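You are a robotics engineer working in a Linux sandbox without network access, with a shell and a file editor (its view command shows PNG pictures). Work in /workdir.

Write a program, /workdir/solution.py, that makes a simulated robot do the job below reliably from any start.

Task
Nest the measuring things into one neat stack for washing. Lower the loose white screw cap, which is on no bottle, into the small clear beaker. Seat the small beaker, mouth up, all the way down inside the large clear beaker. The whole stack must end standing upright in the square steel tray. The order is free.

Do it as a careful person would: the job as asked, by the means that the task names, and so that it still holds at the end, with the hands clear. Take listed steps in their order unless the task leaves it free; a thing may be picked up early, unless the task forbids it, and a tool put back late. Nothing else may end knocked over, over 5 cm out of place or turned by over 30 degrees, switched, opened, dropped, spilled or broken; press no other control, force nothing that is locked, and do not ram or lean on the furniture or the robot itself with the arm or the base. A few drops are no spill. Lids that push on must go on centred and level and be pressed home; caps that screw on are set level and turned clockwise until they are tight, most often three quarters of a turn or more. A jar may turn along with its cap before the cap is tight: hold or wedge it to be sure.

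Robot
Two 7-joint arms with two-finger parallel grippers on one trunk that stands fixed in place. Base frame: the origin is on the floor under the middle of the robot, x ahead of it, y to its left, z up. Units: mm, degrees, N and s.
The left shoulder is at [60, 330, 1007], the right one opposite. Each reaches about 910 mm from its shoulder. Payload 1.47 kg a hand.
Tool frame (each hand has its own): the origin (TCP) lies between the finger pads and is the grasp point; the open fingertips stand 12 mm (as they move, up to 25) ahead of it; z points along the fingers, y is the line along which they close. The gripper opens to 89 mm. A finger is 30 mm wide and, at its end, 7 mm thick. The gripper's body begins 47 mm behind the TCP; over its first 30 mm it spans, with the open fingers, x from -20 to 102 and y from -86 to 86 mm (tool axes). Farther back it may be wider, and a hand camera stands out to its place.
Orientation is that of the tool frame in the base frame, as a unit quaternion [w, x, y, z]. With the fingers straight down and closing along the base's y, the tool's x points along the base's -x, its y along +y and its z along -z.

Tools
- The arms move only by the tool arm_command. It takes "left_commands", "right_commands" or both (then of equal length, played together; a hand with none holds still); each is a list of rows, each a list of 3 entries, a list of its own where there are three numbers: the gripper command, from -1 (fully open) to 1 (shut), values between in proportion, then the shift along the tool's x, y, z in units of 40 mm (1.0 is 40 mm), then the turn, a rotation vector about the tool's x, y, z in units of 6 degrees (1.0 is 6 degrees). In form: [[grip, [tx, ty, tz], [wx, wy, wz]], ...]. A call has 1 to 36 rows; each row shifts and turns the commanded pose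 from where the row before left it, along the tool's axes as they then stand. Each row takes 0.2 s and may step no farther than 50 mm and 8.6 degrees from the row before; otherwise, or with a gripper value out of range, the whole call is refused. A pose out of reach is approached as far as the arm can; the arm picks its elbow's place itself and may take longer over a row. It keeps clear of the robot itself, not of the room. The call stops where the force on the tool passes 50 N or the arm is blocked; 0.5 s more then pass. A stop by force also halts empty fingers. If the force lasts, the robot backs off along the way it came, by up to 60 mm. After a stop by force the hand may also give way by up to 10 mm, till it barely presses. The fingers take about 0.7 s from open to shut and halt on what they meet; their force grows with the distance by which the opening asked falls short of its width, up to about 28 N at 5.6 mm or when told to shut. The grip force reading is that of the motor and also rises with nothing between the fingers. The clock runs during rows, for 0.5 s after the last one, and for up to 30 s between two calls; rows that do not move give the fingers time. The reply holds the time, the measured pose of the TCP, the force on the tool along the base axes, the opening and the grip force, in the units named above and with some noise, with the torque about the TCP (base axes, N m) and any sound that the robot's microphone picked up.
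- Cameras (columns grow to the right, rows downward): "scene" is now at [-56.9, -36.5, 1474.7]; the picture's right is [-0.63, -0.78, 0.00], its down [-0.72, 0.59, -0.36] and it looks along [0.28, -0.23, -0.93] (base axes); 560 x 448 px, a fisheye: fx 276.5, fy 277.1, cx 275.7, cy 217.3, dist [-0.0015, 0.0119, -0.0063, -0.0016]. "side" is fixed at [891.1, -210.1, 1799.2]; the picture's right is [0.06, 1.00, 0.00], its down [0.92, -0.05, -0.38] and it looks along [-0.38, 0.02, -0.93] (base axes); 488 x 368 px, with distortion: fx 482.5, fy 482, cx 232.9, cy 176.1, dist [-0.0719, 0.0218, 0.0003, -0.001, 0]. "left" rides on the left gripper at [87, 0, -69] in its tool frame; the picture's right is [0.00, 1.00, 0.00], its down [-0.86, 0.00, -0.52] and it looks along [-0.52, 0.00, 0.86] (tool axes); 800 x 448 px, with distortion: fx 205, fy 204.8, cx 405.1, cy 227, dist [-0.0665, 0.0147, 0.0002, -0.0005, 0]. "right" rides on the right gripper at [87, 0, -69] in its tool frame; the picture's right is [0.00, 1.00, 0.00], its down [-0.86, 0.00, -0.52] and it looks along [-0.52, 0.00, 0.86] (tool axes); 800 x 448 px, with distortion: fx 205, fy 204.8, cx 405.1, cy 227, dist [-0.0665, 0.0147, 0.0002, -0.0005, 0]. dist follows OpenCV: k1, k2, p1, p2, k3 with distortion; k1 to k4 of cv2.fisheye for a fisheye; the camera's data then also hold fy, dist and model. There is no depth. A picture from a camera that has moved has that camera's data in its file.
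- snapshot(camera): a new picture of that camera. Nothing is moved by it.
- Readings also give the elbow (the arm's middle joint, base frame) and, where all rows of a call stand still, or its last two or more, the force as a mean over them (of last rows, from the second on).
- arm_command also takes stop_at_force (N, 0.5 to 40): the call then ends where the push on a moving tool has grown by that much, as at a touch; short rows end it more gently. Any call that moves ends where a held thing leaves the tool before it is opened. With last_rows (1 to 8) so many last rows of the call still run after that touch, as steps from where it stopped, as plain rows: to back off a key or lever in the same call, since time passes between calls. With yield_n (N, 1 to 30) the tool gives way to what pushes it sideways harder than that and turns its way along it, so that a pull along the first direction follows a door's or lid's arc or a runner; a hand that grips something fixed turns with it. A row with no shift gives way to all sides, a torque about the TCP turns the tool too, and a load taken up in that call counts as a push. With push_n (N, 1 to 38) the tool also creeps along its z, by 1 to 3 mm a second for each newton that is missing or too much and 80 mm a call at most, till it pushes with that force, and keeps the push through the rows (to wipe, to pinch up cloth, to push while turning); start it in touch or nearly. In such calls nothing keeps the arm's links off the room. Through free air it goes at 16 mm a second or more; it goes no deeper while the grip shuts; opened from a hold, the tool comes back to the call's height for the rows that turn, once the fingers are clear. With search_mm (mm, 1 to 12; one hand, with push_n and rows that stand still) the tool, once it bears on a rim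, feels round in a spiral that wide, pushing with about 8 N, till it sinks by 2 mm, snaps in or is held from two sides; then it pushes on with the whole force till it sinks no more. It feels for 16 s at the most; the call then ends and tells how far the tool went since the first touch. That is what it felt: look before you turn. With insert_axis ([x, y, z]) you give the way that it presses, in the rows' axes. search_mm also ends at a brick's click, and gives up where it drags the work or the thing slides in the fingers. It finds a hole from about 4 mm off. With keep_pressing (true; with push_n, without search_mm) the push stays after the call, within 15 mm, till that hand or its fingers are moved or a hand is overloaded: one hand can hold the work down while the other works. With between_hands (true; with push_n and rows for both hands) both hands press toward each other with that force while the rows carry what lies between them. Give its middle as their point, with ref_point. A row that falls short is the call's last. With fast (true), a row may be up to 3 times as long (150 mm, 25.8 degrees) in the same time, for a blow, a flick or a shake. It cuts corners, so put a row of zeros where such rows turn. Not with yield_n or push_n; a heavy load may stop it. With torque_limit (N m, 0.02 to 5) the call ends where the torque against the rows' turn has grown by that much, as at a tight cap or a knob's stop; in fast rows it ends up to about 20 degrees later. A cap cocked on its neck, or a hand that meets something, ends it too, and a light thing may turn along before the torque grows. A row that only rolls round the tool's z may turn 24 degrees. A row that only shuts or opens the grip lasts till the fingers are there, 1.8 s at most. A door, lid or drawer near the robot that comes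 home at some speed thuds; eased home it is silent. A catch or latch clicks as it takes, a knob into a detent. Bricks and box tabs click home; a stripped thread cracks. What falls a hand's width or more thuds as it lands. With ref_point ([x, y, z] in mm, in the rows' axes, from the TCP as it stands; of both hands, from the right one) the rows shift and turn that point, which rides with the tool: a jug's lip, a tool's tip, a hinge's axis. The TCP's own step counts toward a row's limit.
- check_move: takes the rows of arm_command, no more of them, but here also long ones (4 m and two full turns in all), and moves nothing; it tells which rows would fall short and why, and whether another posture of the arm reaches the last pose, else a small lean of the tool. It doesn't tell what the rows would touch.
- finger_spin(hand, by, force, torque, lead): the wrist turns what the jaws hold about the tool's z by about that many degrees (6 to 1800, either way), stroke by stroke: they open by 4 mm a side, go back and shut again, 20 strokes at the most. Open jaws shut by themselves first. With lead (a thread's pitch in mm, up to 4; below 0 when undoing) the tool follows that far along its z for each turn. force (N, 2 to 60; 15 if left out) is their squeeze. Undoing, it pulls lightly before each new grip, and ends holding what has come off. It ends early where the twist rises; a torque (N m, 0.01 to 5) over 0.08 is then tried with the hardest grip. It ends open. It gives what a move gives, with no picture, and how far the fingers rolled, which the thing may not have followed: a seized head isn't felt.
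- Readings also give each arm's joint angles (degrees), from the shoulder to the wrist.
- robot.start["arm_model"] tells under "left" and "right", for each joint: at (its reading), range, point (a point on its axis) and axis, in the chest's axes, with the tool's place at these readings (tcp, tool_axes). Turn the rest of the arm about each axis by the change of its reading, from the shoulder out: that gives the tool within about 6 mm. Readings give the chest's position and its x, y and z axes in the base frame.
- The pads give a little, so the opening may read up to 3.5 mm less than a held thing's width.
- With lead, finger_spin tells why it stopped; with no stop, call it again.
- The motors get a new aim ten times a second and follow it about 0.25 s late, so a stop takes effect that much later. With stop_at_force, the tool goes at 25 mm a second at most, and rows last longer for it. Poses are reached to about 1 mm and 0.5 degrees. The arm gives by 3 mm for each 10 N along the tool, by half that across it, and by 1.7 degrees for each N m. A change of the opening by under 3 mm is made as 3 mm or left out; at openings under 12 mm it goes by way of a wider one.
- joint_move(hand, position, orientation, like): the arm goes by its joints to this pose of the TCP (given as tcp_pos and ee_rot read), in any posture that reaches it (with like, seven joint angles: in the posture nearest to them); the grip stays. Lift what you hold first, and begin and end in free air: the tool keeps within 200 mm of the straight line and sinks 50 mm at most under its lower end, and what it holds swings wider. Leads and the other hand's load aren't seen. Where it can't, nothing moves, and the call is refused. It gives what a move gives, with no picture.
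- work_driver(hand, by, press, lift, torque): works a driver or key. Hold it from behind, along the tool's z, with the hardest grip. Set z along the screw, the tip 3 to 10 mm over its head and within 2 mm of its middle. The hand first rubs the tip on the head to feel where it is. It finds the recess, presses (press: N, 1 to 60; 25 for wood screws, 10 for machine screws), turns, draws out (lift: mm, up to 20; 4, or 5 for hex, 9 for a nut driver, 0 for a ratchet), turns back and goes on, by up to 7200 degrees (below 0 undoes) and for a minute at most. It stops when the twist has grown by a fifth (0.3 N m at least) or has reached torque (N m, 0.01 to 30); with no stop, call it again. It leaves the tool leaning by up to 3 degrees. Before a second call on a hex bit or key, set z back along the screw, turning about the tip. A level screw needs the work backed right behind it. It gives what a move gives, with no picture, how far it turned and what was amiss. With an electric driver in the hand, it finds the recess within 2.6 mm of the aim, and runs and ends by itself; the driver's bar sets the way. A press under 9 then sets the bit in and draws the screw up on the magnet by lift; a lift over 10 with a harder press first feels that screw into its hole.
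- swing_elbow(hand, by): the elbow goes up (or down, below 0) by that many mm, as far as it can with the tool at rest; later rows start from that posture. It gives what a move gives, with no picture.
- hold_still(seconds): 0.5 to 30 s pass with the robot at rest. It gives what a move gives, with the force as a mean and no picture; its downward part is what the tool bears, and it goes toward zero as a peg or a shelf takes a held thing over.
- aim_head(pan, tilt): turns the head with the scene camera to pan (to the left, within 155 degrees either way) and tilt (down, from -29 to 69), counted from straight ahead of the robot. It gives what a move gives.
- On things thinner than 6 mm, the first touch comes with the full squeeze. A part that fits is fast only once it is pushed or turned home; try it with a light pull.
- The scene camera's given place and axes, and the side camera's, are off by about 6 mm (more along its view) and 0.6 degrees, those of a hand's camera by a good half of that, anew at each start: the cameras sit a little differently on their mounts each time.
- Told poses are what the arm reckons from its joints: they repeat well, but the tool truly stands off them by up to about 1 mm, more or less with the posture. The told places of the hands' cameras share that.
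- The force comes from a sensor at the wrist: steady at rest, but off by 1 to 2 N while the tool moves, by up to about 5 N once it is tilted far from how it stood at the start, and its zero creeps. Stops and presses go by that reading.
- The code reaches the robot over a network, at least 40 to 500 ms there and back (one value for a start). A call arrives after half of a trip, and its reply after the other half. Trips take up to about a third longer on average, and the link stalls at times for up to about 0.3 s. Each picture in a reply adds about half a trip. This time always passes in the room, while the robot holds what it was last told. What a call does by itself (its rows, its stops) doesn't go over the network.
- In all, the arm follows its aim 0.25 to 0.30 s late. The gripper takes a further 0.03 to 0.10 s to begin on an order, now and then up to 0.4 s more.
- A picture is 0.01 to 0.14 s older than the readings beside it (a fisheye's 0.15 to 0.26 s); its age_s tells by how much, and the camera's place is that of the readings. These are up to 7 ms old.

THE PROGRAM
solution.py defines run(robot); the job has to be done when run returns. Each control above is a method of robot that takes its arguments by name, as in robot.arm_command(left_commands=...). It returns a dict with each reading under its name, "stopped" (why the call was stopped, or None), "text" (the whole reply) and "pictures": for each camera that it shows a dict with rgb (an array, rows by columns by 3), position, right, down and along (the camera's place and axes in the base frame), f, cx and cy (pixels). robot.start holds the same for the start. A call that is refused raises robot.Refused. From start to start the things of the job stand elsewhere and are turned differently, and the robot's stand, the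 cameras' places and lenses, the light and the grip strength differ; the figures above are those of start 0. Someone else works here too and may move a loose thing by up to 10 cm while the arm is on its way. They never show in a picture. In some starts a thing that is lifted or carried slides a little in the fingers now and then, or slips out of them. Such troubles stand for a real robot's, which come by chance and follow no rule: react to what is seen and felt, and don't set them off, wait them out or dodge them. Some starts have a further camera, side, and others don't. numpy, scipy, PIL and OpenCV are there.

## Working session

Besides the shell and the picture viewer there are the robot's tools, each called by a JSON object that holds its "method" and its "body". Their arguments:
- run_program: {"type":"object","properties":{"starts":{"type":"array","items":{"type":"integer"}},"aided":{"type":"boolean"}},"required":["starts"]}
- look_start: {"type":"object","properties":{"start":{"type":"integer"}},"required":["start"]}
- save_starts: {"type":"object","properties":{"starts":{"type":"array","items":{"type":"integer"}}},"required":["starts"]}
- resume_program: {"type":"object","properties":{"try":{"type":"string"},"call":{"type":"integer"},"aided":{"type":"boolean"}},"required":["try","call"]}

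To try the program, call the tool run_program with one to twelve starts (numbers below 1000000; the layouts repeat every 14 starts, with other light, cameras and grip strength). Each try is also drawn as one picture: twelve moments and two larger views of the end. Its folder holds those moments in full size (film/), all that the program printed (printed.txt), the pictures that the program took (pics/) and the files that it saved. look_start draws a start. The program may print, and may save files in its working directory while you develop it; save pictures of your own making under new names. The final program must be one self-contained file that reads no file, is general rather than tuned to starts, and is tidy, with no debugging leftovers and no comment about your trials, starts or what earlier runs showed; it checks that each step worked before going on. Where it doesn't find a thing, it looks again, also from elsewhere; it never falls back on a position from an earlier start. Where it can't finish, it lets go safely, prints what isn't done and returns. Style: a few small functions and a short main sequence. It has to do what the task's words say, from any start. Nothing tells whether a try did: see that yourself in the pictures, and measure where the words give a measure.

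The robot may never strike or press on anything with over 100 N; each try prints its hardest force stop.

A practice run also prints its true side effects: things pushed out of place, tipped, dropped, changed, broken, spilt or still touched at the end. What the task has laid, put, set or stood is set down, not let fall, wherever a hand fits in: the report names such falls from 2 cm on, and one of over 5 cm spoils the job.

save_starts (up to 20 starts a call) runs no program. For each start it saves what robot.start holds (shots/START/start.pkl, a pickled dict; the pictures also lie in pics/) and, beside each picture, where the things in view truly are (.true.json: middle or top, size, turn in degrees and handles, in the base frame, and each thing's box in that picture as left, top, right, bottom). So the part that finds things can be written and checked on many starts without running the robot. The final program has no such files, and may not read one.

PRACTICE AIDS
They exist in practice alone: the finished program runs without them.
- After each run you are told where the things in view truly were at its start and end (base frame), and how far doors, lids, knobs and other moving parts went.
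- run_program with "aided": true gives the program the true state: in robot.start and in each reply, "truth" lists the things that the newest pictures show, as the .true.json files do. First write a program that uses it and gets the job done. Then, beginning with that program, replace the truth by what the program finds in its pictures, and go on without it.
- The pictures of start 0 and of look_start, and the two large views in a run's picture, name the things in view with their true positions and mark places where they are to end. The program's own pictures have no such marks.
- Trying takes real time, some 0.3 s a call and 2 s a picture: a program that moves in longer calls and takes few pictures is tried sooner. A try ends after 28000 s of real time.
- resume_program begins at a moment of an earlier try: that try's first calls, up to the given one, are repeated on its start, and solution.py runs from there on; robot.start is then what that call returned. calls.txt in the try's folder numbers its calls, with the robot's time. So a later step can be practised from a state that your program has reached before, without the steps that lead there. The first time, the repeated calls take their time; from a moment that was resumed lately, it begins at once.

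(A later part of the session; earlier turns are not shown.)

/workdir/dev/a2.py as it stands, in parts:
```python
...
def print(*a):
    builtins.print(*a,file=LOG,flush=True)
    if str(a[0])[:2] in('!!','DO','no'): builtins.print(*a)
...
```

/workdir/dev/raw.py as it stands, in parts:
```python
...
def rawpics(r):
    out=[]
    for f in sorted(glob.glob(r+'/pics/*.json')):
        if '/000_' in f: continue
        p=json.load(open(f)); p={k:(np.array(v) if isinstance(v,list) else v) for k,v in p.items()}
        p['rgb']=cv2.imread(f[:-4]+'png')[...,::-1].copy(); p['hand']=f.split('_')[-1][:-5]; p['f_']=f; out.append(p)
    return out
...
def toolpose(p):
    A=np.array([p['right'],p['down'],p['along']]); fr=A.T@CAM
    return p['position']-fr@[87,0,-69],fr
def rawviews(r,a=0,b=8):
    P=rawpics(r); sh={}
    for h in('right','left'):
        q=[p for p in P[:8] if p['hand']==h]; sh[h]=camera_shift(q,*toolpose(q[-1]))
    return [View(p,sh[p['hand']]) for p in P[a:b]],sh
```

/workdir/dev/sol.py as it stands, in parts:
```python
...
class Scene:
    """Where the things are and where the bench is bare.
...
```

{"method": "run_program", "body": {"starts": [103,104,105,106,107,108,109,110,111,112,113,114]}}

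```text
start 103: the program ran to its end; ended at 255 s after 109 calls; force stops 0; side effects: none; picture: runs/020_start103/film.png
truly, at the start (base frame, mm): spare screw cap middle [645.0, 414.0, 789.0], turned -128.0 degrees; beaker small top [528.0, 70.0, 784.0], turned 71.0 degrees; small beaker middle [528.0, 70.0, 808.0], turned 71.0 degrees; beaker top [672.0, 317.0, 784.0], turned -141.0 degrees; large beaker middle [672.0, 317.0, 824.0], turned -141.0 degrees; drip tray top [620.0, -138.0, 784.0], turned -57.0 degrees; drip tray middle [620.0, -138.0, 791.0], turned -57.0 degrees
truly, at the end (base frame, mm): spare screw cap middle [630.0, -144.0, 801.0], turned 36.0 degrees; beaker small top [631.0, -142.0, 792.0], turned 78.0 degrees; small beaker middle [631.0, -142.0, 816.0], turned 78.0 degrees; beaker top [629.0, -133.0, 788.0], turned -177.0 degrees; large beaker middle [629.0, -133.0, 828.0], turned -177.0 degrees; drip tray top [620.0, -138.0, 784.0], turned -57.0 degrees; overcap middle [803.0, 485.0, 914.0], turned -78.0 degrees; clear square bottle pump head middle [803.0, 485.0, 916.0], slid to -0.0 (shut 0.0, open 5.0); short treatment pump middle [803.0, 485.0, 848.0], turned -78.0 degrees; square bottle middle [803.0, 485.0, 838.0], turned -78.0 degrees; drip tray middle [620.0, -138.0, 791.0], turned -57.0 degrees; stirring paddle middle [785.0, -525.0, 784.0], turned -87.0 degrees
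truly, parts that move: clear square bottle pump head slides from 0 (shut) to 5 (open) mm: -0 at the start, -0 to -0 on the way, -0 at the end; clear lotion sample bottle pump head slides from 0 (shut) to 5 (open) mm: -0 at the start, -0 to -0 on the way, -0 at the end; clear round bottle pump head slides from 0 (shut) to 5 (open) mm: -0 at the start, -0 to -0 on the way, -0 at the end; first spare pump head slides from 0 (shut) to 5 (open) mm: -0 at the start, -0 to -0 on the way, -0 at the end
Trouble: the cap is not where it should be.

start 104: the program ran to its end; ended at 178 s after 99 calls; force stops 0; side effects: none; picture: runs/020_start104/film.png
truly, at the start (base frame, mm): spare screw cap middle [674.0, 403.0, 789.0], turned 5.0 degrees; beaker small top [591.0, 241.0, 784.0], turned 102.0 degrees; small beaker middle [591.0, 241.0, 808.0], turned 102.0 degrees; beaker top [719.0, -8.0, 784.0], turned -95.0 degrees; large beaker middle [719.0, -8.0, 824.0], turned -95.0 degrees; drip tray top [646.0, -271.0, 784.0], turned 91.0 degrees
truly, at the end (base frame, mm): spare screw cap middle [651.0, -285.0, 801.0], turned -68.0 degrees; beaker small top [652.0, -282.0, 792.0], turned 39.0 degrees; small beaker middle [652.0, -282.0, 816.0], turned 39.0 degrees; beaker top [652.0, -273.0, 788.0], turned -119.0 degrees; large beaker middle [652.0, -273.0, 828.0], turned -119.0 degrees; drip tray top [646.0, -271.0, 784.0], turned 91.0 degrees; drip tray middle [646.0, -271.0, 791.0], turned 91.0 degrees; overcap middle [803.0, 435.0, 914.0], turned -78.0 degrees; clear square bottle pump head middle [803.0, 435.0, 916.0], slid to -0.0 (shut 0.0, open 5.0); short treatment pump middle [803.0, 435.0, 848.0], turned -78.0 degrees;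 square bottle middle [803.0, 435.0, 838.0], turned -78.0 degrees
truly, parts that move: clear square bottle pump head slides from 0 (shut) to 5 (open) mm: -0 at the start, -0 to -0 on the way, -0 at the end; clear lotion sample bottle pump head slides from 0 (shut) to 5 (open) mm: -0 at the start, -0 to -0 on the way, -0 at the end; clear round bottle pump head slides from 0 (shut) to 5 (open) mm: -0 at the start, -0 to -0 on the way, -0 at the end; brown slim bottle pump head slides from 0 (shut) to 5 (open) mm: -0 at the start, -0 to -0 on the way, -0 at the end

start 105: the program ran to its end; ended at 235 s after 125 calls; force stops 0; side effects: none; picture: runs/020_start105/film.png
truly, at the start (base frame, mm): spare screw cap middle [664.0, 324.0, 789.0], turned 22.0 degrees; beaker small top [617.0, -61.0, 784.0], turned 49.0 degrees; small beaker middle [617.0, -61.0, 808.0], turned 49.0 degrees; beaker top [703.0, 29.0, 784.0], turned -74.0 degrees; large beaker middle [703.0, 29.0, 824.0], turned -74.0 degrees; drip tray top [622.0, -319.0, 784.0], turned 10.0 degrees
truly, at the end (base frame, mm): spare screw cap middle [631.0, -326.0, 801.0], turned -2.0 degrees; beaker small top [630.0, -327.0, 792.0], turned 29.0 degrees; small beaker middle [630.0, -327.0, 816.0], turned 29.0 degrees; beaker top [633.0, -323.0, 788.0], turned -113.0 degrees; large beaker middle [633.0, -323.0, 828.0], turned -113.0 degrees; drip tray top [622.0, -319.0, 784.0], turned 10.0 degrees; drip tray middle [622.0, -319.0, 791.0], turned 10.0 degrees; overcap middle [803.0, 435.0, 914.0], turned -78.0 degrees; clear square bottle pump head middle [803.0, 435.0, 916.0], slid to -0.0 (shut 0.0, open 5.0); short treatment pump middle [803.0, 435.0, 848.0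], turned -78.0 degrees; square bottle middle [803.0, 435.0, 838.0], turned -78.0 degrees
truly, parts that move: clear square bottle pump head slides from 0 (shut) to 5 (open) mm: -0 at the start, -0 to -0 on the way, -0 at the end; clear lotion sample bottle pump head slides from 0 (shut) to 5 (open) mm: -0 at the start, -0 to -0 on the way, -0 at the end; clear round bottle pump head slides from 0 (shut) to 5 (open) mm: -0 at the start, -0 to -0 on the way, -0 at the end; brown slim bottle pump head slides from 0 (shut) to 5 (open) mm: -0 at the start, -0 to -0 on the way, -0 at the end; first spare pump head slides from 0 (shut) to 5 (open) mm: -0 at the start, -0 to -0 on the way, -0 at the end
Trouble: the cap is not where it should be.

start 106: the program ran to its end; ended at 155 s after 82 calls; force stops 0; side effects: none; picture: runs/020_start106/film.png
truly, at the start (base frame, mm): spare screw cap middle [682.0, 421.0, 789.0], turned 20.0 degrees; beaker small top [635.0, 303.0, 784.0], turned 22.0 degrees; small beaker middle [635.0, 303.0, 808.0], turned 22.0 degrees; beaker top [654.0, 146.0, 784.0], turned -19.0 degrees; large beaker middle [654.0, 146.0, 824.0], turned -19.0 degrees; drip tray top [685.0, -177.0, 784.0], turned -107.0 degrees; drip tray middle [685.0, -177.0, 791.0], turned -107.0 degrees
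truly, at the end (base frame, mm): spare screw cap middle [690.0, -186.0, 801.0], turned -34.0 degrees; beaker small top [690.0, -183.0, 792.0], turned -13.0 degrees; small beaker middle [690.0, -183.0, 816.0], turned -13.0 degrees; beaker top [690.0, -174.0, 788.0], turned -38.0 degrees; large beaker middle [690.0, -174.0, 828.0], turned -38.0 degrees; drip tray top [685.0, -177.0, 784.0], turned -107.0 degrees; overcap middle [853.0, 535.0, 914.0], turned -78.0 degrees; clear square bottle pump head middle [853.0, 535.0, 916.0], slid to -0.0 (shut 0.0, open 5.0); drip tray middle [685.0, -177.0, 791.0], turned -107.0 degrees; short treatment pump middle [853.0, 535.0, 848.0], turned -78.0 degrees
truly, parts that move: clear square bottle pump head slides from 0 (shut) to 5 (open) mm: -0 at the start, -0 to -0 on the way, -0 at the end; clear lotion sample bottle pump head slides from 0 (shut) to 5 (open) mm: -0 at the start, -0 to -0 on the way, -0 at the end; brown slim bottle pump head slides from 0 (shut) to 5 (open) mm: -0 at the start, -0 to -0 on the way, -0 at the end; clear round bottle pump head slides from 0 (shut) to 5 (open) mm: -0 at the start, -0 to -0 on the way, -0 at the end

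start 107: the program ran to its end; ended at 181 s after 82 calls; force stops 0; side effects: none; picture: runs/020_start107/film.png
truly, at the start (base frame, mm): spare screw cap middle [717.0, 191.0, 789.0], turned -93.0 degrees; beaker small top [631.0, 8.0, 784.0], turned 18.0 degrees; small beaker middle [631.0, 8.0, 808.0], turned 18.0 degrees; beaker top [622.0, 276.0, 784.0], turned 26.0 degrees; large beaker middle [622.0, 276.0, 824.0], turned 26.0 degrees; drip tray top [615.0, -196.0, 784.0], turned -106.0 degrees; drip tray middle [615.0, -196.0, 791.0], turned -106.0 degrees
truly, at the end (base frame, mm): spare screw cap middle [620.0, -192.0, 801.0], turned 161.0 degrees; beaker small top [621.0, -191.0, 792.0], turned 3.0 degrees; small beaker middle [621.0, -191.0, 816.0], turned 3.0 degrees; beaker top [621.0, -185.0, 788.0], turned -10.0 degrees; large beaker middle [621.0, -185.0, 828.0], turned -10.0 degrees; drip tray top [615.0, -196.0, 784.0], turned -106.0 degrees; short treatment pump middle [803.0, 485.0, 848.0], turned -78.0 degrees; drip tray middle [615.0, -196.0, 791.0], turned -106.0 degrees; square bottle middle [803.0, 485.0, 838.0], turned -78.0 degrees
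truly, parts that move: clear square bottle pump head slides from 0 (shut) to 5 (open) mm: -0 at the start, -0 to -0 on the way, -0 at the end; clear lotion sample bottle pump head slides from 0 (shut) to 5 (open) mm: -0 at the start, -0 to -0 on the way, -0 at the end; clear round bottle pump head slides from 0 (shut) to 5 (open) mm: -0 at the start, -0 to -0 on the way, -0 at the end; first spare pump head slides from 0 (shut) to 5 (open) mm: -0 at the start, -0 to -0 on the way, -0 at the end

start 108: the program ran to its end; ended at 159 s after 81 calls; force stops 0; side effects: none; picture: runs/020_start108/film.png
truly, at the start (base frame, mm): spare screw cap middle [666.0, 253.0, 789.0], turned 47.0 degrees; beaker small top [594.0, 299.0, 784.0], turned 175.0 degrees; small beaker middle [594.0, 299.0, 808.0], turned 175.0 degrees; beaker top [663.0, 118.0, 784.0], turned -114.0 degrees; large beaker middle [663.0, 118.0, 824.0], turned -114.0 degrees; drip tray top [631.0, -193.0, 784.0], turned -49.0 degrees; drip tray middle [631.0, -193.0, 791.0], turned -49.0 degrees
truly, at the end (base frame, mm): spare screw cap middle [631.0, -190.0, 801.0], turned -110.0 degrees; beaker small top [631.0, -190.0, 792.0], turned 130.0 degrees; small beaker middle [631.0, -190.0, 816.0], turned 130.0 degrees; beaker top [631.0, -184.0, 788.0], turned -139.0 degrees; large beaker middle [631.0, -184.0, 828.0], turned -139.0 degrees; drip tray top [631.0, -193.0, 784.0], turned -49.0 degrees; overcap middle [803.0, 485.0, 914.0], turned -78.0 degrees; clear square bottle pump head middle [803.0, 485.0, 916.0], slid to -0.0 (shut 0.0, open 5.0); short treatment pump middle [803.0, 485.0, 848.0], turned -78.0 degrees; drip tray middle [631.0, -193.0,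 791.0], turned -49.0 degrees; square bottle middle [803.0, 485.0, 838.0], turned -78.0 degrees; stirring paddle middle [736.0, -610.0, 784.0], turned -87.0 degrees
truly, parts that move: clear square bottle pump head slides from 0 (shut) to 5 (open) mm: -0 at the start, -0 to -0 on the way, -0 at the end; clear lotion sample bottle pump head slides from 0 (shut) to 5 (open) mm: -0 at the start, -0 to -0 on the way, -0 at the end; clear round bottle pump head slides from 0 (shut) to 5 (open) mm: -0 at the start, -0 to -0 on the way, -0 at the end; brown slim bottle pump head slides from 0 (shut) to 5 (open) mm: -0 at the start, -0 to -0 on the way, -0 at the end; first spare pump head slides from 0 (shut) to 5 (open) mm: -0 at the start, -0 to -0 on the way, -0 at the end

start 109: the program ran to its end; ended at 216 s after 108 calls; force stops 0; side effects: none; picture: runs/020_start109/film.png
truly, at the start (base frame, mm): spare screw cap middle [570.0, 359.0, 789.0], turned 82.0 degrees; beaker small top [600.0, 165.0, 784.0], turned -70.0 degrees; small beaker middle [600.0, 165.0, 808.0], turned -70.0 degrees; beaker top [697.0, 250.0, 784.0], turned 109.0 degrees; large beaker middle [697.0, 250.0, 824.0], turned 109.0 degrees; drip tray top [617.0, -164.0, 784.0], turned 26.0 degrees; drip tray middle [617.0, -164.0, 791.0], turned 26.0 degrees; overcap middle [803.0, 485.0, 914.0], turned -78.0 degrees; clear square bottle pump head middle [803.0, 485.0, 916.0], slid to -0.0 (shut 0.0, open 5.0); short treatment pump middle [803.0, 485.0, 848.0], turned -78.0 degrees
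truly, at the end (base frame, mm): spare screw cap middle [619.0, -167.0, 801.0], turned 87.0 degrees; beaker small top [621.0, -164.0, 792.0], turned -80.0 degrees; small beaker middle [621.0, -164.0, 816.0], turned -80.0 degrees; beaker top [621.0, -155.0, 788.0], turned 76.0 degrees; large beaker middle [621.0, -155.0, 828.0], turned 76.0 degrees; drip tray top [617.0, -164.0, 784.0], turned 26.0 degrees; short treatment pump middle [803.0, 485.0, 848.0], turned -78.0 degrees; drip tray middle [617.0, -164.0, 791.0], turned 26.0 degrees; square bottle middle [803.0, 485.0, 838.0], turned -78.0 degrees; stirring paddle middle [786.0, -473.0, 784.0], turned -87.0 degrees
truly, parts that move: clear square bottle pump head slides from 0 (shut) to 5 (open) mm: -0 at the start, -0 to -0 on the way, -0 at the end; clear lotion sample bottle pump head slides from 0 (shut) to 5 (open) mm: -0 at the start, -0 to -0 on the way, -0 at the end; clear round bottle pump head slides from 0 (shut) to 5 (open) mm: -0 at the start, -0 to -0 on the way, -0 at the end; brown slim bottle pump head slides from 0 (shut) to 5 (open) mm: -0 at the start, -0 to -0 on the way, -0 at the end; first spare pump head slides from 0 (shut) to 5 (open) mm: -0 at the start, -0 to -0 on the way, -0 at the end
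Trouble: the cap is not where it should be.

start 110: the program ran to its end; ended at 179 s after 99 calls; force stops 0; side effects: none; picture: runs/020_start110/film.png
truly, at the start (base frame, mm): spare screw cap middle [667.0, 226.0, 789.0], turned 107.0 degrees; beaker small top [656.0, 138.0, 784.0], turned -73.0 degrees; small beaker middle [656.0, 138.0, 808.0], turned -73.0 degrees; beaker top [702.0, -28.0, 784.0], turned 164.0 degrees; large beaker middle [702.0, -28.0, 824.0], turned 164.0 degrees; drip tray top [658.0, -259.0, 784.0], turned -169.0 degrees
truly, at the end (base frame, mm): spare screw cap middle [661.0, -267.0, 801.0], turned 56.0 degrees; beaker small top [660.0, -264.0, 792.0], turned -115.0 degrees; small beaker middle [660.0, -264.0, 816.0], turned -115.0 degrees; beaker top [663.0, -255.0, 788.0], turned 142.0 degrees; large beaker middle [663.0, -255.0, 828.0], turned 142.0 degrees; drip tray top [658.0, -259.0, 784.0], turned -169.0 degrees; overcap middle [803.0, 485.0, 914.0], turned -78.0 degrees; clear square bottle pump head middle [803.0, 485.0, 916.0], slid to -0.0 (shut 0.0, open 5.0); drip tray middle [658.0, -259.0, 791.0], turned -169.0 degrees; short treatment pump middle [803.0, 485.0, 848.0], turned -78.0 degrees; square bottle middle [803.0, 485.0, 838.0], turned -78.0 degrees; stirring paddle middle [785.0, -538.0, 784.0], turned -87.0 degrees
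truly, parts that move: clear square bottle pump head slides from 0 (shut) to 5 (open) mm: -0 at the start, -0 to -0 on the way, -0 at the end; clear lotion sample bottle pump head slides from 0 (shut) to 5 (open) mm: -0 at the start, -0 to -0 on the way, -0 at the end; clear round bottle pump head slides from 0 (shut) to 5 (open) mm: -0 at the start, -0 to -0 on the way, -0 at the end; first spare pump head slides from 0 (shut) to 5 (open) mm: -0 at the start, -0 to -0 on the way, -0 at the end

start 111: the program ran to its end; ended at 131 s after 81 calls; force stops 0; side effects: none; picture: runs/020_start111/film.png
truly, at the start (base frame, mm): spare screw cap middle [540.0, 424.0, 789.0], turned -5.0 degrees; beaker small top [613.0, 234.0, 784.0], turned -107.0 degrees; small beaker middle [613.0, 234.0, 808.0], turned -107.0 degrees; beaker top [573.0, 104.0, 784.0], turned 120.0 degrees; large beaker middle [573.0, 104.0, 824.0], turned 120.0 degrees; drip tray top [564.0, -122.0, 784.0], turned 176.0 degrees; overcap middle [753.0, 435.0, 914.0], turned -78.0 degrees; clear square bottle pump head middle [753.0, 435.0, 916.0], slid to -0.0 (shut 0.0, open 5.0)
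truly, at the end (base frame, mm): spare screw cap middle [577.0, -129.0, 801.0], turned -99.0 degrees; beaker small top [575.0, -131.0, 792.0], turned -146.0 degrees; small beaker middle [575.0, -131.0, 816.0], turned -146.0 degrees; beaker top [574.0, -122.0, 788.0], turned 103.0 degrees; large beaker middle [574.0, -122.0, 828.0], turned 103.0 degrees; drip tray top [564.0, -122.0, 784.0], turned 176.0 degrees; overcap middle [753.0, 435.0, 914.0], turned -78.0 degrees; clear square bottle pump head middle [753.0, 435.0, 916.0], slid to -0.0 (shut 0.0, open 5.0); short treatment pump middle [753.0, 435.0, 848.0], turned -78.0 degrees; square bottle middle [753.0, 435.0, 838.0], turned -78.0 degrees; stirring paddle middle [736.0, -461.0, 784.0], turned -87.0 degrees; overcap middle [840.0, 545.0, 946.0], turned -90.0 degrees; brown slim bottle pump head middle [840.0, 545.0, 948.0], slid to -0.0 (shut 0.0, open 5.0); drip tray middle [564.0, -122.0, 791.0], turned 176.0 degrees; medium treatment pump middle [840.0, 545.0, 864.0], turned -90.0 degrees; slim bottle middle [835.0, 475.0, 854.0], turned -90.0 degrees
truly, parts that move: clear square bottle pump head slides from 0 (shut) to 5 (open) mm: -0 at the start, -0 to -0 on the way, -0 at the end; brown slim bottle pump head slides from 0 (shut) to 5 (open) mm: -0 at the start, -0 to -0 on the way, -0 at the end; clear lotion sample bottle pump head slides from 0 (shut) to 5 (open) mm: -0 at the start, -0 to -0 on the way, -0 at the end; clear round bottle pump head slides from 0 (shut) to 5 (open) mm: -0 at the start, -0 to -0 on the way, -0 at the end; first spare pump head slides from 0 (shut) to 5 (open) mm: -0 at the start, -0 to -0 on the way, -0 at the end

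start 112: the program ran to its end; ended at 259 s after 130 calls; force stops 0; side effects: none; picture: runs/020_start112/film.png
truly, at the start (base frame, mm): spare screw cap middle [658.0, -67.0, 789.0], turned -155.0 degrees; beaker small top [622.0, 25.0, 784.0], turned 69.0 degrees; small beaker middle [622.0, 25.0, 808.0], turned 69.0 degrees; beaker top [739.0, 0.0, 784.0], turned -53.0 degrees; large beaker middle [739.0, 0.0, 824.0], turned -53.0 degrees; drip tray top [673.0, -447.0, 784.0], turned -98.0 degrees
truly, at the end (base frame, mm): spare screw cap middle [683.0, -451.0, 801.0], turned 102.0 degrees; beaker small top [681.0, -448.0, 792.0], turned 30.0 degrees; small beaker middle [681.0, -448.0, 816.0], turned 30.0 degrees; beaker top [679.0, -439.0, 788.0], turned -65.0 degrees; large beaker middle [679.0, -439.0, 828.0], turned -65.0 degrees; drip tray top [673.0, -447.0, 784.0], turned -98.0 degrees; drip tray middle [673.0, -447.0, 791.0], turned -98.0 degrees; short treatment pump middle [853.0, 435.0, 848.0], turned -78.0 degrees
truly, parts that move: clear square bottle pump head slides from 0 (shut) to 5 (open) mm: -0 at the start, -0 to -0 on the way, -0 at the end; clear lotion sample bottle pump head slides from 0 (shut) to 5 (open) mm: -0 at the start, -0 to -0 on the way, -0 at the end; clear round bottle pump head slides from 0 (shut) to 5 (open) mm: -0 at the start, -0 to -0 on the way, -0 at the end; first spare pump head slides from 0 (shut) to 5 (open) mm: -0 at the start, -0 to -0 on the way, -0 at the end; scale tare key slides from 0 (shut) to 2 (open) mm: -0 at the start, -0 to -0 on the way, -0 at the end
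Trouble: the large beaker is not where it should be.

start 113: the program ran to its end; ended at 160 s after 83 calls; force stops 0; side effects: none; picture: runs/020_start113/film.png
truly, at the start (base frame, mm): spare screw cap middle [743.0, 274.0, 789.0], turned -37.0 degrees; beaker small top [547.0, 150.0, 784.0], turned -121.0 degrees; small beaker middle [547.0, 150.0, 808.0], turned -121.0 degrees; beaker top [662.0, 19.0, 784.0], turned 74.0 degrees; large beaker middle [662.0, 19.0, 824.0], turned 74.0 degrees; drip tray top [653.0, -241.0, 784.0], turned -155.0 degrees; drip tray middle [653.0, -241.0, 791.0], turned -155.0 degrees
truly, at the end (base frame, mm): spare screw cap middle [655.0, -244.0, 801.0], turned -82.0 degrees; beaker small top [654.0, -243.0, 792.0], turned -156.0 degrees; small beaker middle [654.0, -243.0, 816.0], turned -156.0 degrees; beaker top [656.0, -233.0, 788.0], turned 51.0 degrees; large beaker middle [656.0, -233.0, 828.0], turned 51.0 degrees; drip tray top [653.0, -241.0, 784.0], turned -155.0 degrees; drip tray middle [653.0, -241.0, 791.0], turned -155.0 degrees; overcap middle [803.0, 535.0, 914.0], turned -78.0 degrees; clear square bottle pump head middle [803.0, 535.0, 916.0], slid to -0.0 (shut 0.0, open 5.0); short treatment pump middle [803.0, 535.0, 848.0], turned -78.0 degrees; stirring paddle middle [745.0, -560.0, 784.0], turned -87.0 degrees; overcap middle [700.0, -750.0, 923.0], turned -90.0 degrees; clear lotion sample bottle pump head middle [700.0, -750.0, 925.0], slid to -0.0 (shut 0.0, open 5.0); square bottle middle [803.0, 535.0, 838.0], turned -78.0 degrees; treatment pump middle [700.0, -750.0, 853.0], turned -90.0 degrees
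truly, parts that move: clear lotion sample bottle pump head slides from 0 (shut) to 5 (open) mm: -0 at the start, -0 to -0 on the way, -0 at the end; clear square bottle pump head slides from 0 (shut) to 5 (open) mm: -0 at the start, -0 to -0 on the way, -0 at the end; clear round bottle pump head slides from 0 (shut) to 5 (open) mm: -0 at the start, -0 to -0 on the way, -0 at the end; scale tare key slides from 0 (shut) to 2 (open) mm: -0 at the start, -0 to -0 on the way, -0 at the end

start 114: the program ran to its end; ended at 167 s after 83 calls; force stops 0; side effects: none; picture: runs/020_start114/film.png
truly, at the start (base frame, mm): spare screw cap middle [725.0, 505.0, 789.0], turned 27.0 degrees; beaker small top [544.0, 369.0, 784.0], turned 19.0 degrees; small beaker middle [544.0, 369.0, 808.0], turned 19.0 degrees; beaker top [648.0, -4.0, 784.0], turned -129.0 degrees; large beaker middle [648.0, -4.0, 824.0], turned -129.0 degrees; drip tray top [639.0, -195.0, 784.0], turned 89.0 degrees; drip tray middle [639.0, -195.0, 791.0], turned 89.0 degrees
truly, at the end (base frame, mm): spare screw cap middle [644.0, -210.0, 801.0], turned -26.0 degrees; beaker small top [644.0, -208.0, 792.0], turned -32.0 degrees; small beaker middle [644.0, -208.0, 816.0], turned -32.0 degrees; beaker top [645.0, -198.0, 788.0], turned -145.0 degrees; large beaker middle [645.0, -198.0, 828.0], turned -145.0 degrees; drip tray top [639.0, -195.0, 784.0], turned 89.0 degrees; overcap middle [803.0, 485.0, 914.0], turned -78.0 degrees; clear square bottle pump head middle [803.0, 485.0, 916.0], slid to -0.0 (shut 0.0, open 5.0); short treatment pump middle [803.0, 485.0, 848.0], turned -78.0 degrees; drip tray middle [639.0, -195.0, 791.0], turned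 89.0 degrees; square bottle middle [803.0, 485.0, 838.0], turned -78.0 degrees; stirring paddle middle [785.0, -508.0, 784.0], turned -87.0 degrees
truly, parts that move: clear square bottle pump head slides from 0 (shut) to 5 (open) mm: -0 at the start, -0 to -0 on the way, -0 at the end; clear lotion sample bottle pump head slides from 0 (shut) to 5 (open) mm: -0 at the start, -0 to -0 on the way, -0 at the end; clear round bottle pump head slides from 0 (shut) to 5 (open) mm: -0 at the start, -0 to -0 on the way, -0 at the end; brown slim bottle pump head slides from 0 (shut) to 5 (open) mm: -0 at the start, -0 to -0 on the way, -0 at the end; first spare pump head slides from 0 (shut) to 5 (open) mm: -0 at the start, -0 to -0 on the way, -0 at the end
```

View /workdir/runs/020_start112/film.png

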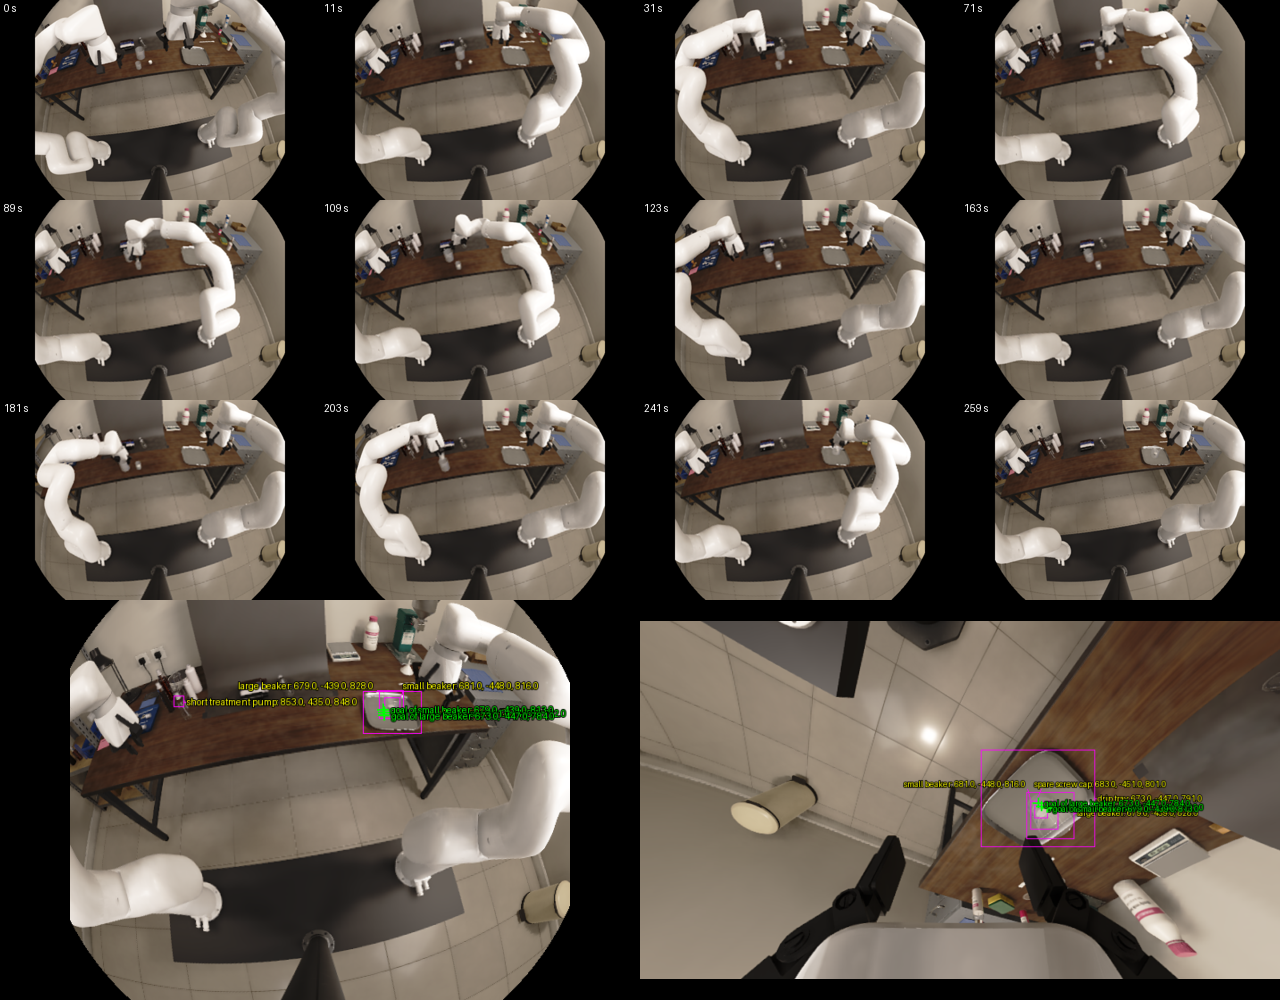

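```bash
cd /workdir; ls runs/020_start103 runs/020_start103/pics | head -60; cat runs/020_start103/calls.txt | cut -c1-140 | sed -n 1,70p; cat dev/raw.py
```

```text
runs/020_start103:
calls.txt
film
film.png
pics
printed.txt
solution.py

runs/020_start103/pics:
000_left.json
000_left.png
000_right.json
000_right.png
000_scene.json
000_scene.png
000_side.json
000_side.png
007_right.json
007_right.png
010_right.json
010_right.png
012_right.json
012_right.png
015_right.json
015_right.png
019_left.json
019_left.png
021_left.json
021_left.png
024_left.json
024_left.png
026_left.json
026_left.png
031_left.json
031_left.png
043_left.json
043_left.png
046_left.json
046_left.png
048_left.json
048_left.png
051_left.json
051_left.png
055_right.json
055_right.png
057_right.json
057_right.png
059_right.json
059_right.png
062_right.json
062_right.png
069_left.json
069_left.png
078_left.json
078_left.png
085_left.json
085_left.png
090_left.json
090_left.png
099_left.json
1 2.5 s joint_move
2 4.4 s arm_command
3 10.3 s joint_move
4 11.4 s arm_command
5 13.2 s arm_command
6 13.4 s snapshot
7 15.7 s arm_command
8 15.9 s snapshot
9 18.2 s arm_command
10 18.4 s snapshot
11 22.1 s arm_command
12 22.4 s snapshot
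13 26.3 s arm_command
14 28.0 s arm_command
15 28.3 s snapshot
16 30.5 s arm_command
17 30.8 s snapshot
18 33.0 s arm_command
19 33.3 s snapshot
20 36.9 s arm_command
21 37.2 s snapshot
22 73.4 s arm_command
23 74.9 s arm_command
24 76.3 s arm_command
25 76.6 s snapshot
26 78.8 s arm_command
27 79.9 s arm_command
28 87.1 s arm_command
29 88.7 s joint_move
30 90.2 s arm_command
31 92.3 s joint_move
32 93.4 s arm_command
33 95.8 s arm_command
34 96.1 s snapshot
35 99.1 s arm_command
36 99.4 s snapshot
37 101.7 s arm_command
38 102.0 s snapshot
39 106.4 s arm_command
40 106.7 s snapshot
41 109.8 s arm_command
42 112.2 s arm_command
43 112.5 s snapshot
44 115.5 s arm_command
45 115.8 s snapshot
46 118.0 s arm_command
47 118.3 s snapshot
48 121.9 s arm_command
49 122.2 s snapshot
50 143.9 s arm_command
51 149.9 s arm_command
52 151.4 s arm_command
53 152.8 s arm_command
54 153.1 s snapshot
55 154.3 s arm_command
56 156.6 s arm_command
57 158.0 s arm_command
58 159.3 s arm_command
59 160.3 s arm_command
60 162.0 s arm_command
61 168.2 s arm_command
62 168.5 s snapshot
63 169.7 s arm_command
64 174.1 s arm_command
65 175.3 s arm_command
66 177.2 s arm_command
67 179.2 s arm_command
68 179.5 s snapshot
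69 180.8 s arm_command
70 182.1 s arm_command
# load views of a plain (un-hooked) run from its pics folder
import sys,glob,json,cv2,numpy as np,time; sys.path.insert(0,'dev')
import sol; from sol import *
def rawpics(r):
    out=[]
    for f in sorted(glob.glob(r+'/pics/*.json')):
        if '/000_' in f: continue
        p=json.load(open(f)); p={k:(np.array(v) if isinstance(v,list) else v) for k,v in p.items()}
        p['rgb']=cv2.imread(f[:-4]+'png')[...,::-1].copy(); p['hand']=f.split('_')[-1][:-5]; p['f_']=f; out.append(p)
    return out
CAM=np.array([[0,1,0],[-0.8561,0,-0.5168],[-0.5168,0,0.8561]])
def toolpose(p):
    A=np.array([p['right'],p['down'],p['along']]); fr=A.T@CAM
    return p['position']-fr@[87,0,-69],fr
def rawviews(r,a=0,b=8):
    P=rawpics(r); sh={}
    for h in('right','left'):
        q=[p for p in P[:8] if p['hand']==h]; sh[h]=camera_shift(q,*toolpose(q[-1]))
    return [View(p,sh[p['hand']]) for p in P[a:b]],sh
```

```bash
cd /workdir && cat > dev/why.py <<'E'
# positions found by each survey of an un-hooked run
import sys; sys.path.insert(0,'dev')
from raw import *
for r in sys.argv[1:]:
    P=rawpics(r); V,sh=rawviews(r,0,len(P))
    first=toolpose(P[0])[0]
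    idx=[i for i,p in enumerate(P) if abs(toolpose(p)[0][0]-590)<3 and abs(abs(toolpose(p)[0][1])-470)<3 and abs(toolpose(p)[0][2]-1000)<3]
    print(r,len(P),'pics')
    for i in idx[::2]:
        try:
            s=Scene(V[i:i+8],0.4,set())
            print('  survey at pic',i,{k:np.round(t.centre).astype(int).tolist() for k,t in s.things.items()})
        except Surprise as e: print('  ',i,e)
E
for s in 103 105 109 112; do python3 dev/why.py runs/020_start$s > /tmp/why$s.txt 2>&1 & done; wait; cat /tmp/why1{03,05,09,12}.txt
python3 - <<'E'
import cv2,glob,numpy as np
tiles=[]
for s in range(103,115):
    f=sorted(glob.glob(f'/workdir/runs/020_start{s}/pics/*.png'))[-1]
    im=cv2.imread(f)[130:330,300:500]
    im=cv2.resize(im,None,fx=1.6,fy=1.6,interpolation=cv2.INTER_CUBIC)
    cv2.putText(im,str(s),(4,18),0,0.6,(0,255,255),2); tiles.append(im)
cv2.imwrite('/tmp/m.png',np.vstack([np.hstack(tiles[i:i+4]) for i in (0,4,8)]))
E
```

```text
runs/020_start103 26 pics
  survey at pic 0 {'tray': [626, -138, 790], 'large': [672, 318, 824], 'small': [527, 70, 808], 'cap': [641, 414, 789]}
  survey at pic 9 {'tray': [626, -136, 790], 'large': [672, 318, 824], 'small': [527, 70, 808], 'cap': [698, 393, 789]}
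runs/020_start105 28 pics
  survey at pic 0 {'tray': [630, -320, 790], 'large': [704, 30, 824], 'small': [618, -60, 808], 'cap': [662, 327, 789]}
  survey at pic 9 {'tray': [630, -318, 790], 'large': [704, 30, 824], 'small': [617, -60, 808], 'cap': [588, 341, 789]}
runs/020_start109 26 pics
  survey at pic 0 {'tray': [625, -163, 790], 'large': [696, 249, 824], 'small': [599, 163, 808], 'cap': [567, 357, 789]}
  survey at pic 13 {'tray': [624, -164, 790], 'large': [696, 249, 824], 'small': [598, 164, 808], 'cap': [656, 309, 789]}
runs/020_start112 28 pics
  survey at pic 0 {'tray': [677, -448, 790], 'large': [739, -2, 824], 'small': [622, 22, 808], 'cap': [657, -70, 789]}
  survey at pic 12 {'tray': [677, -448, 790], 'large': [738, 91, 824], 'small': [622, 23, 808], 'cap': [625, 22, 793]}
```

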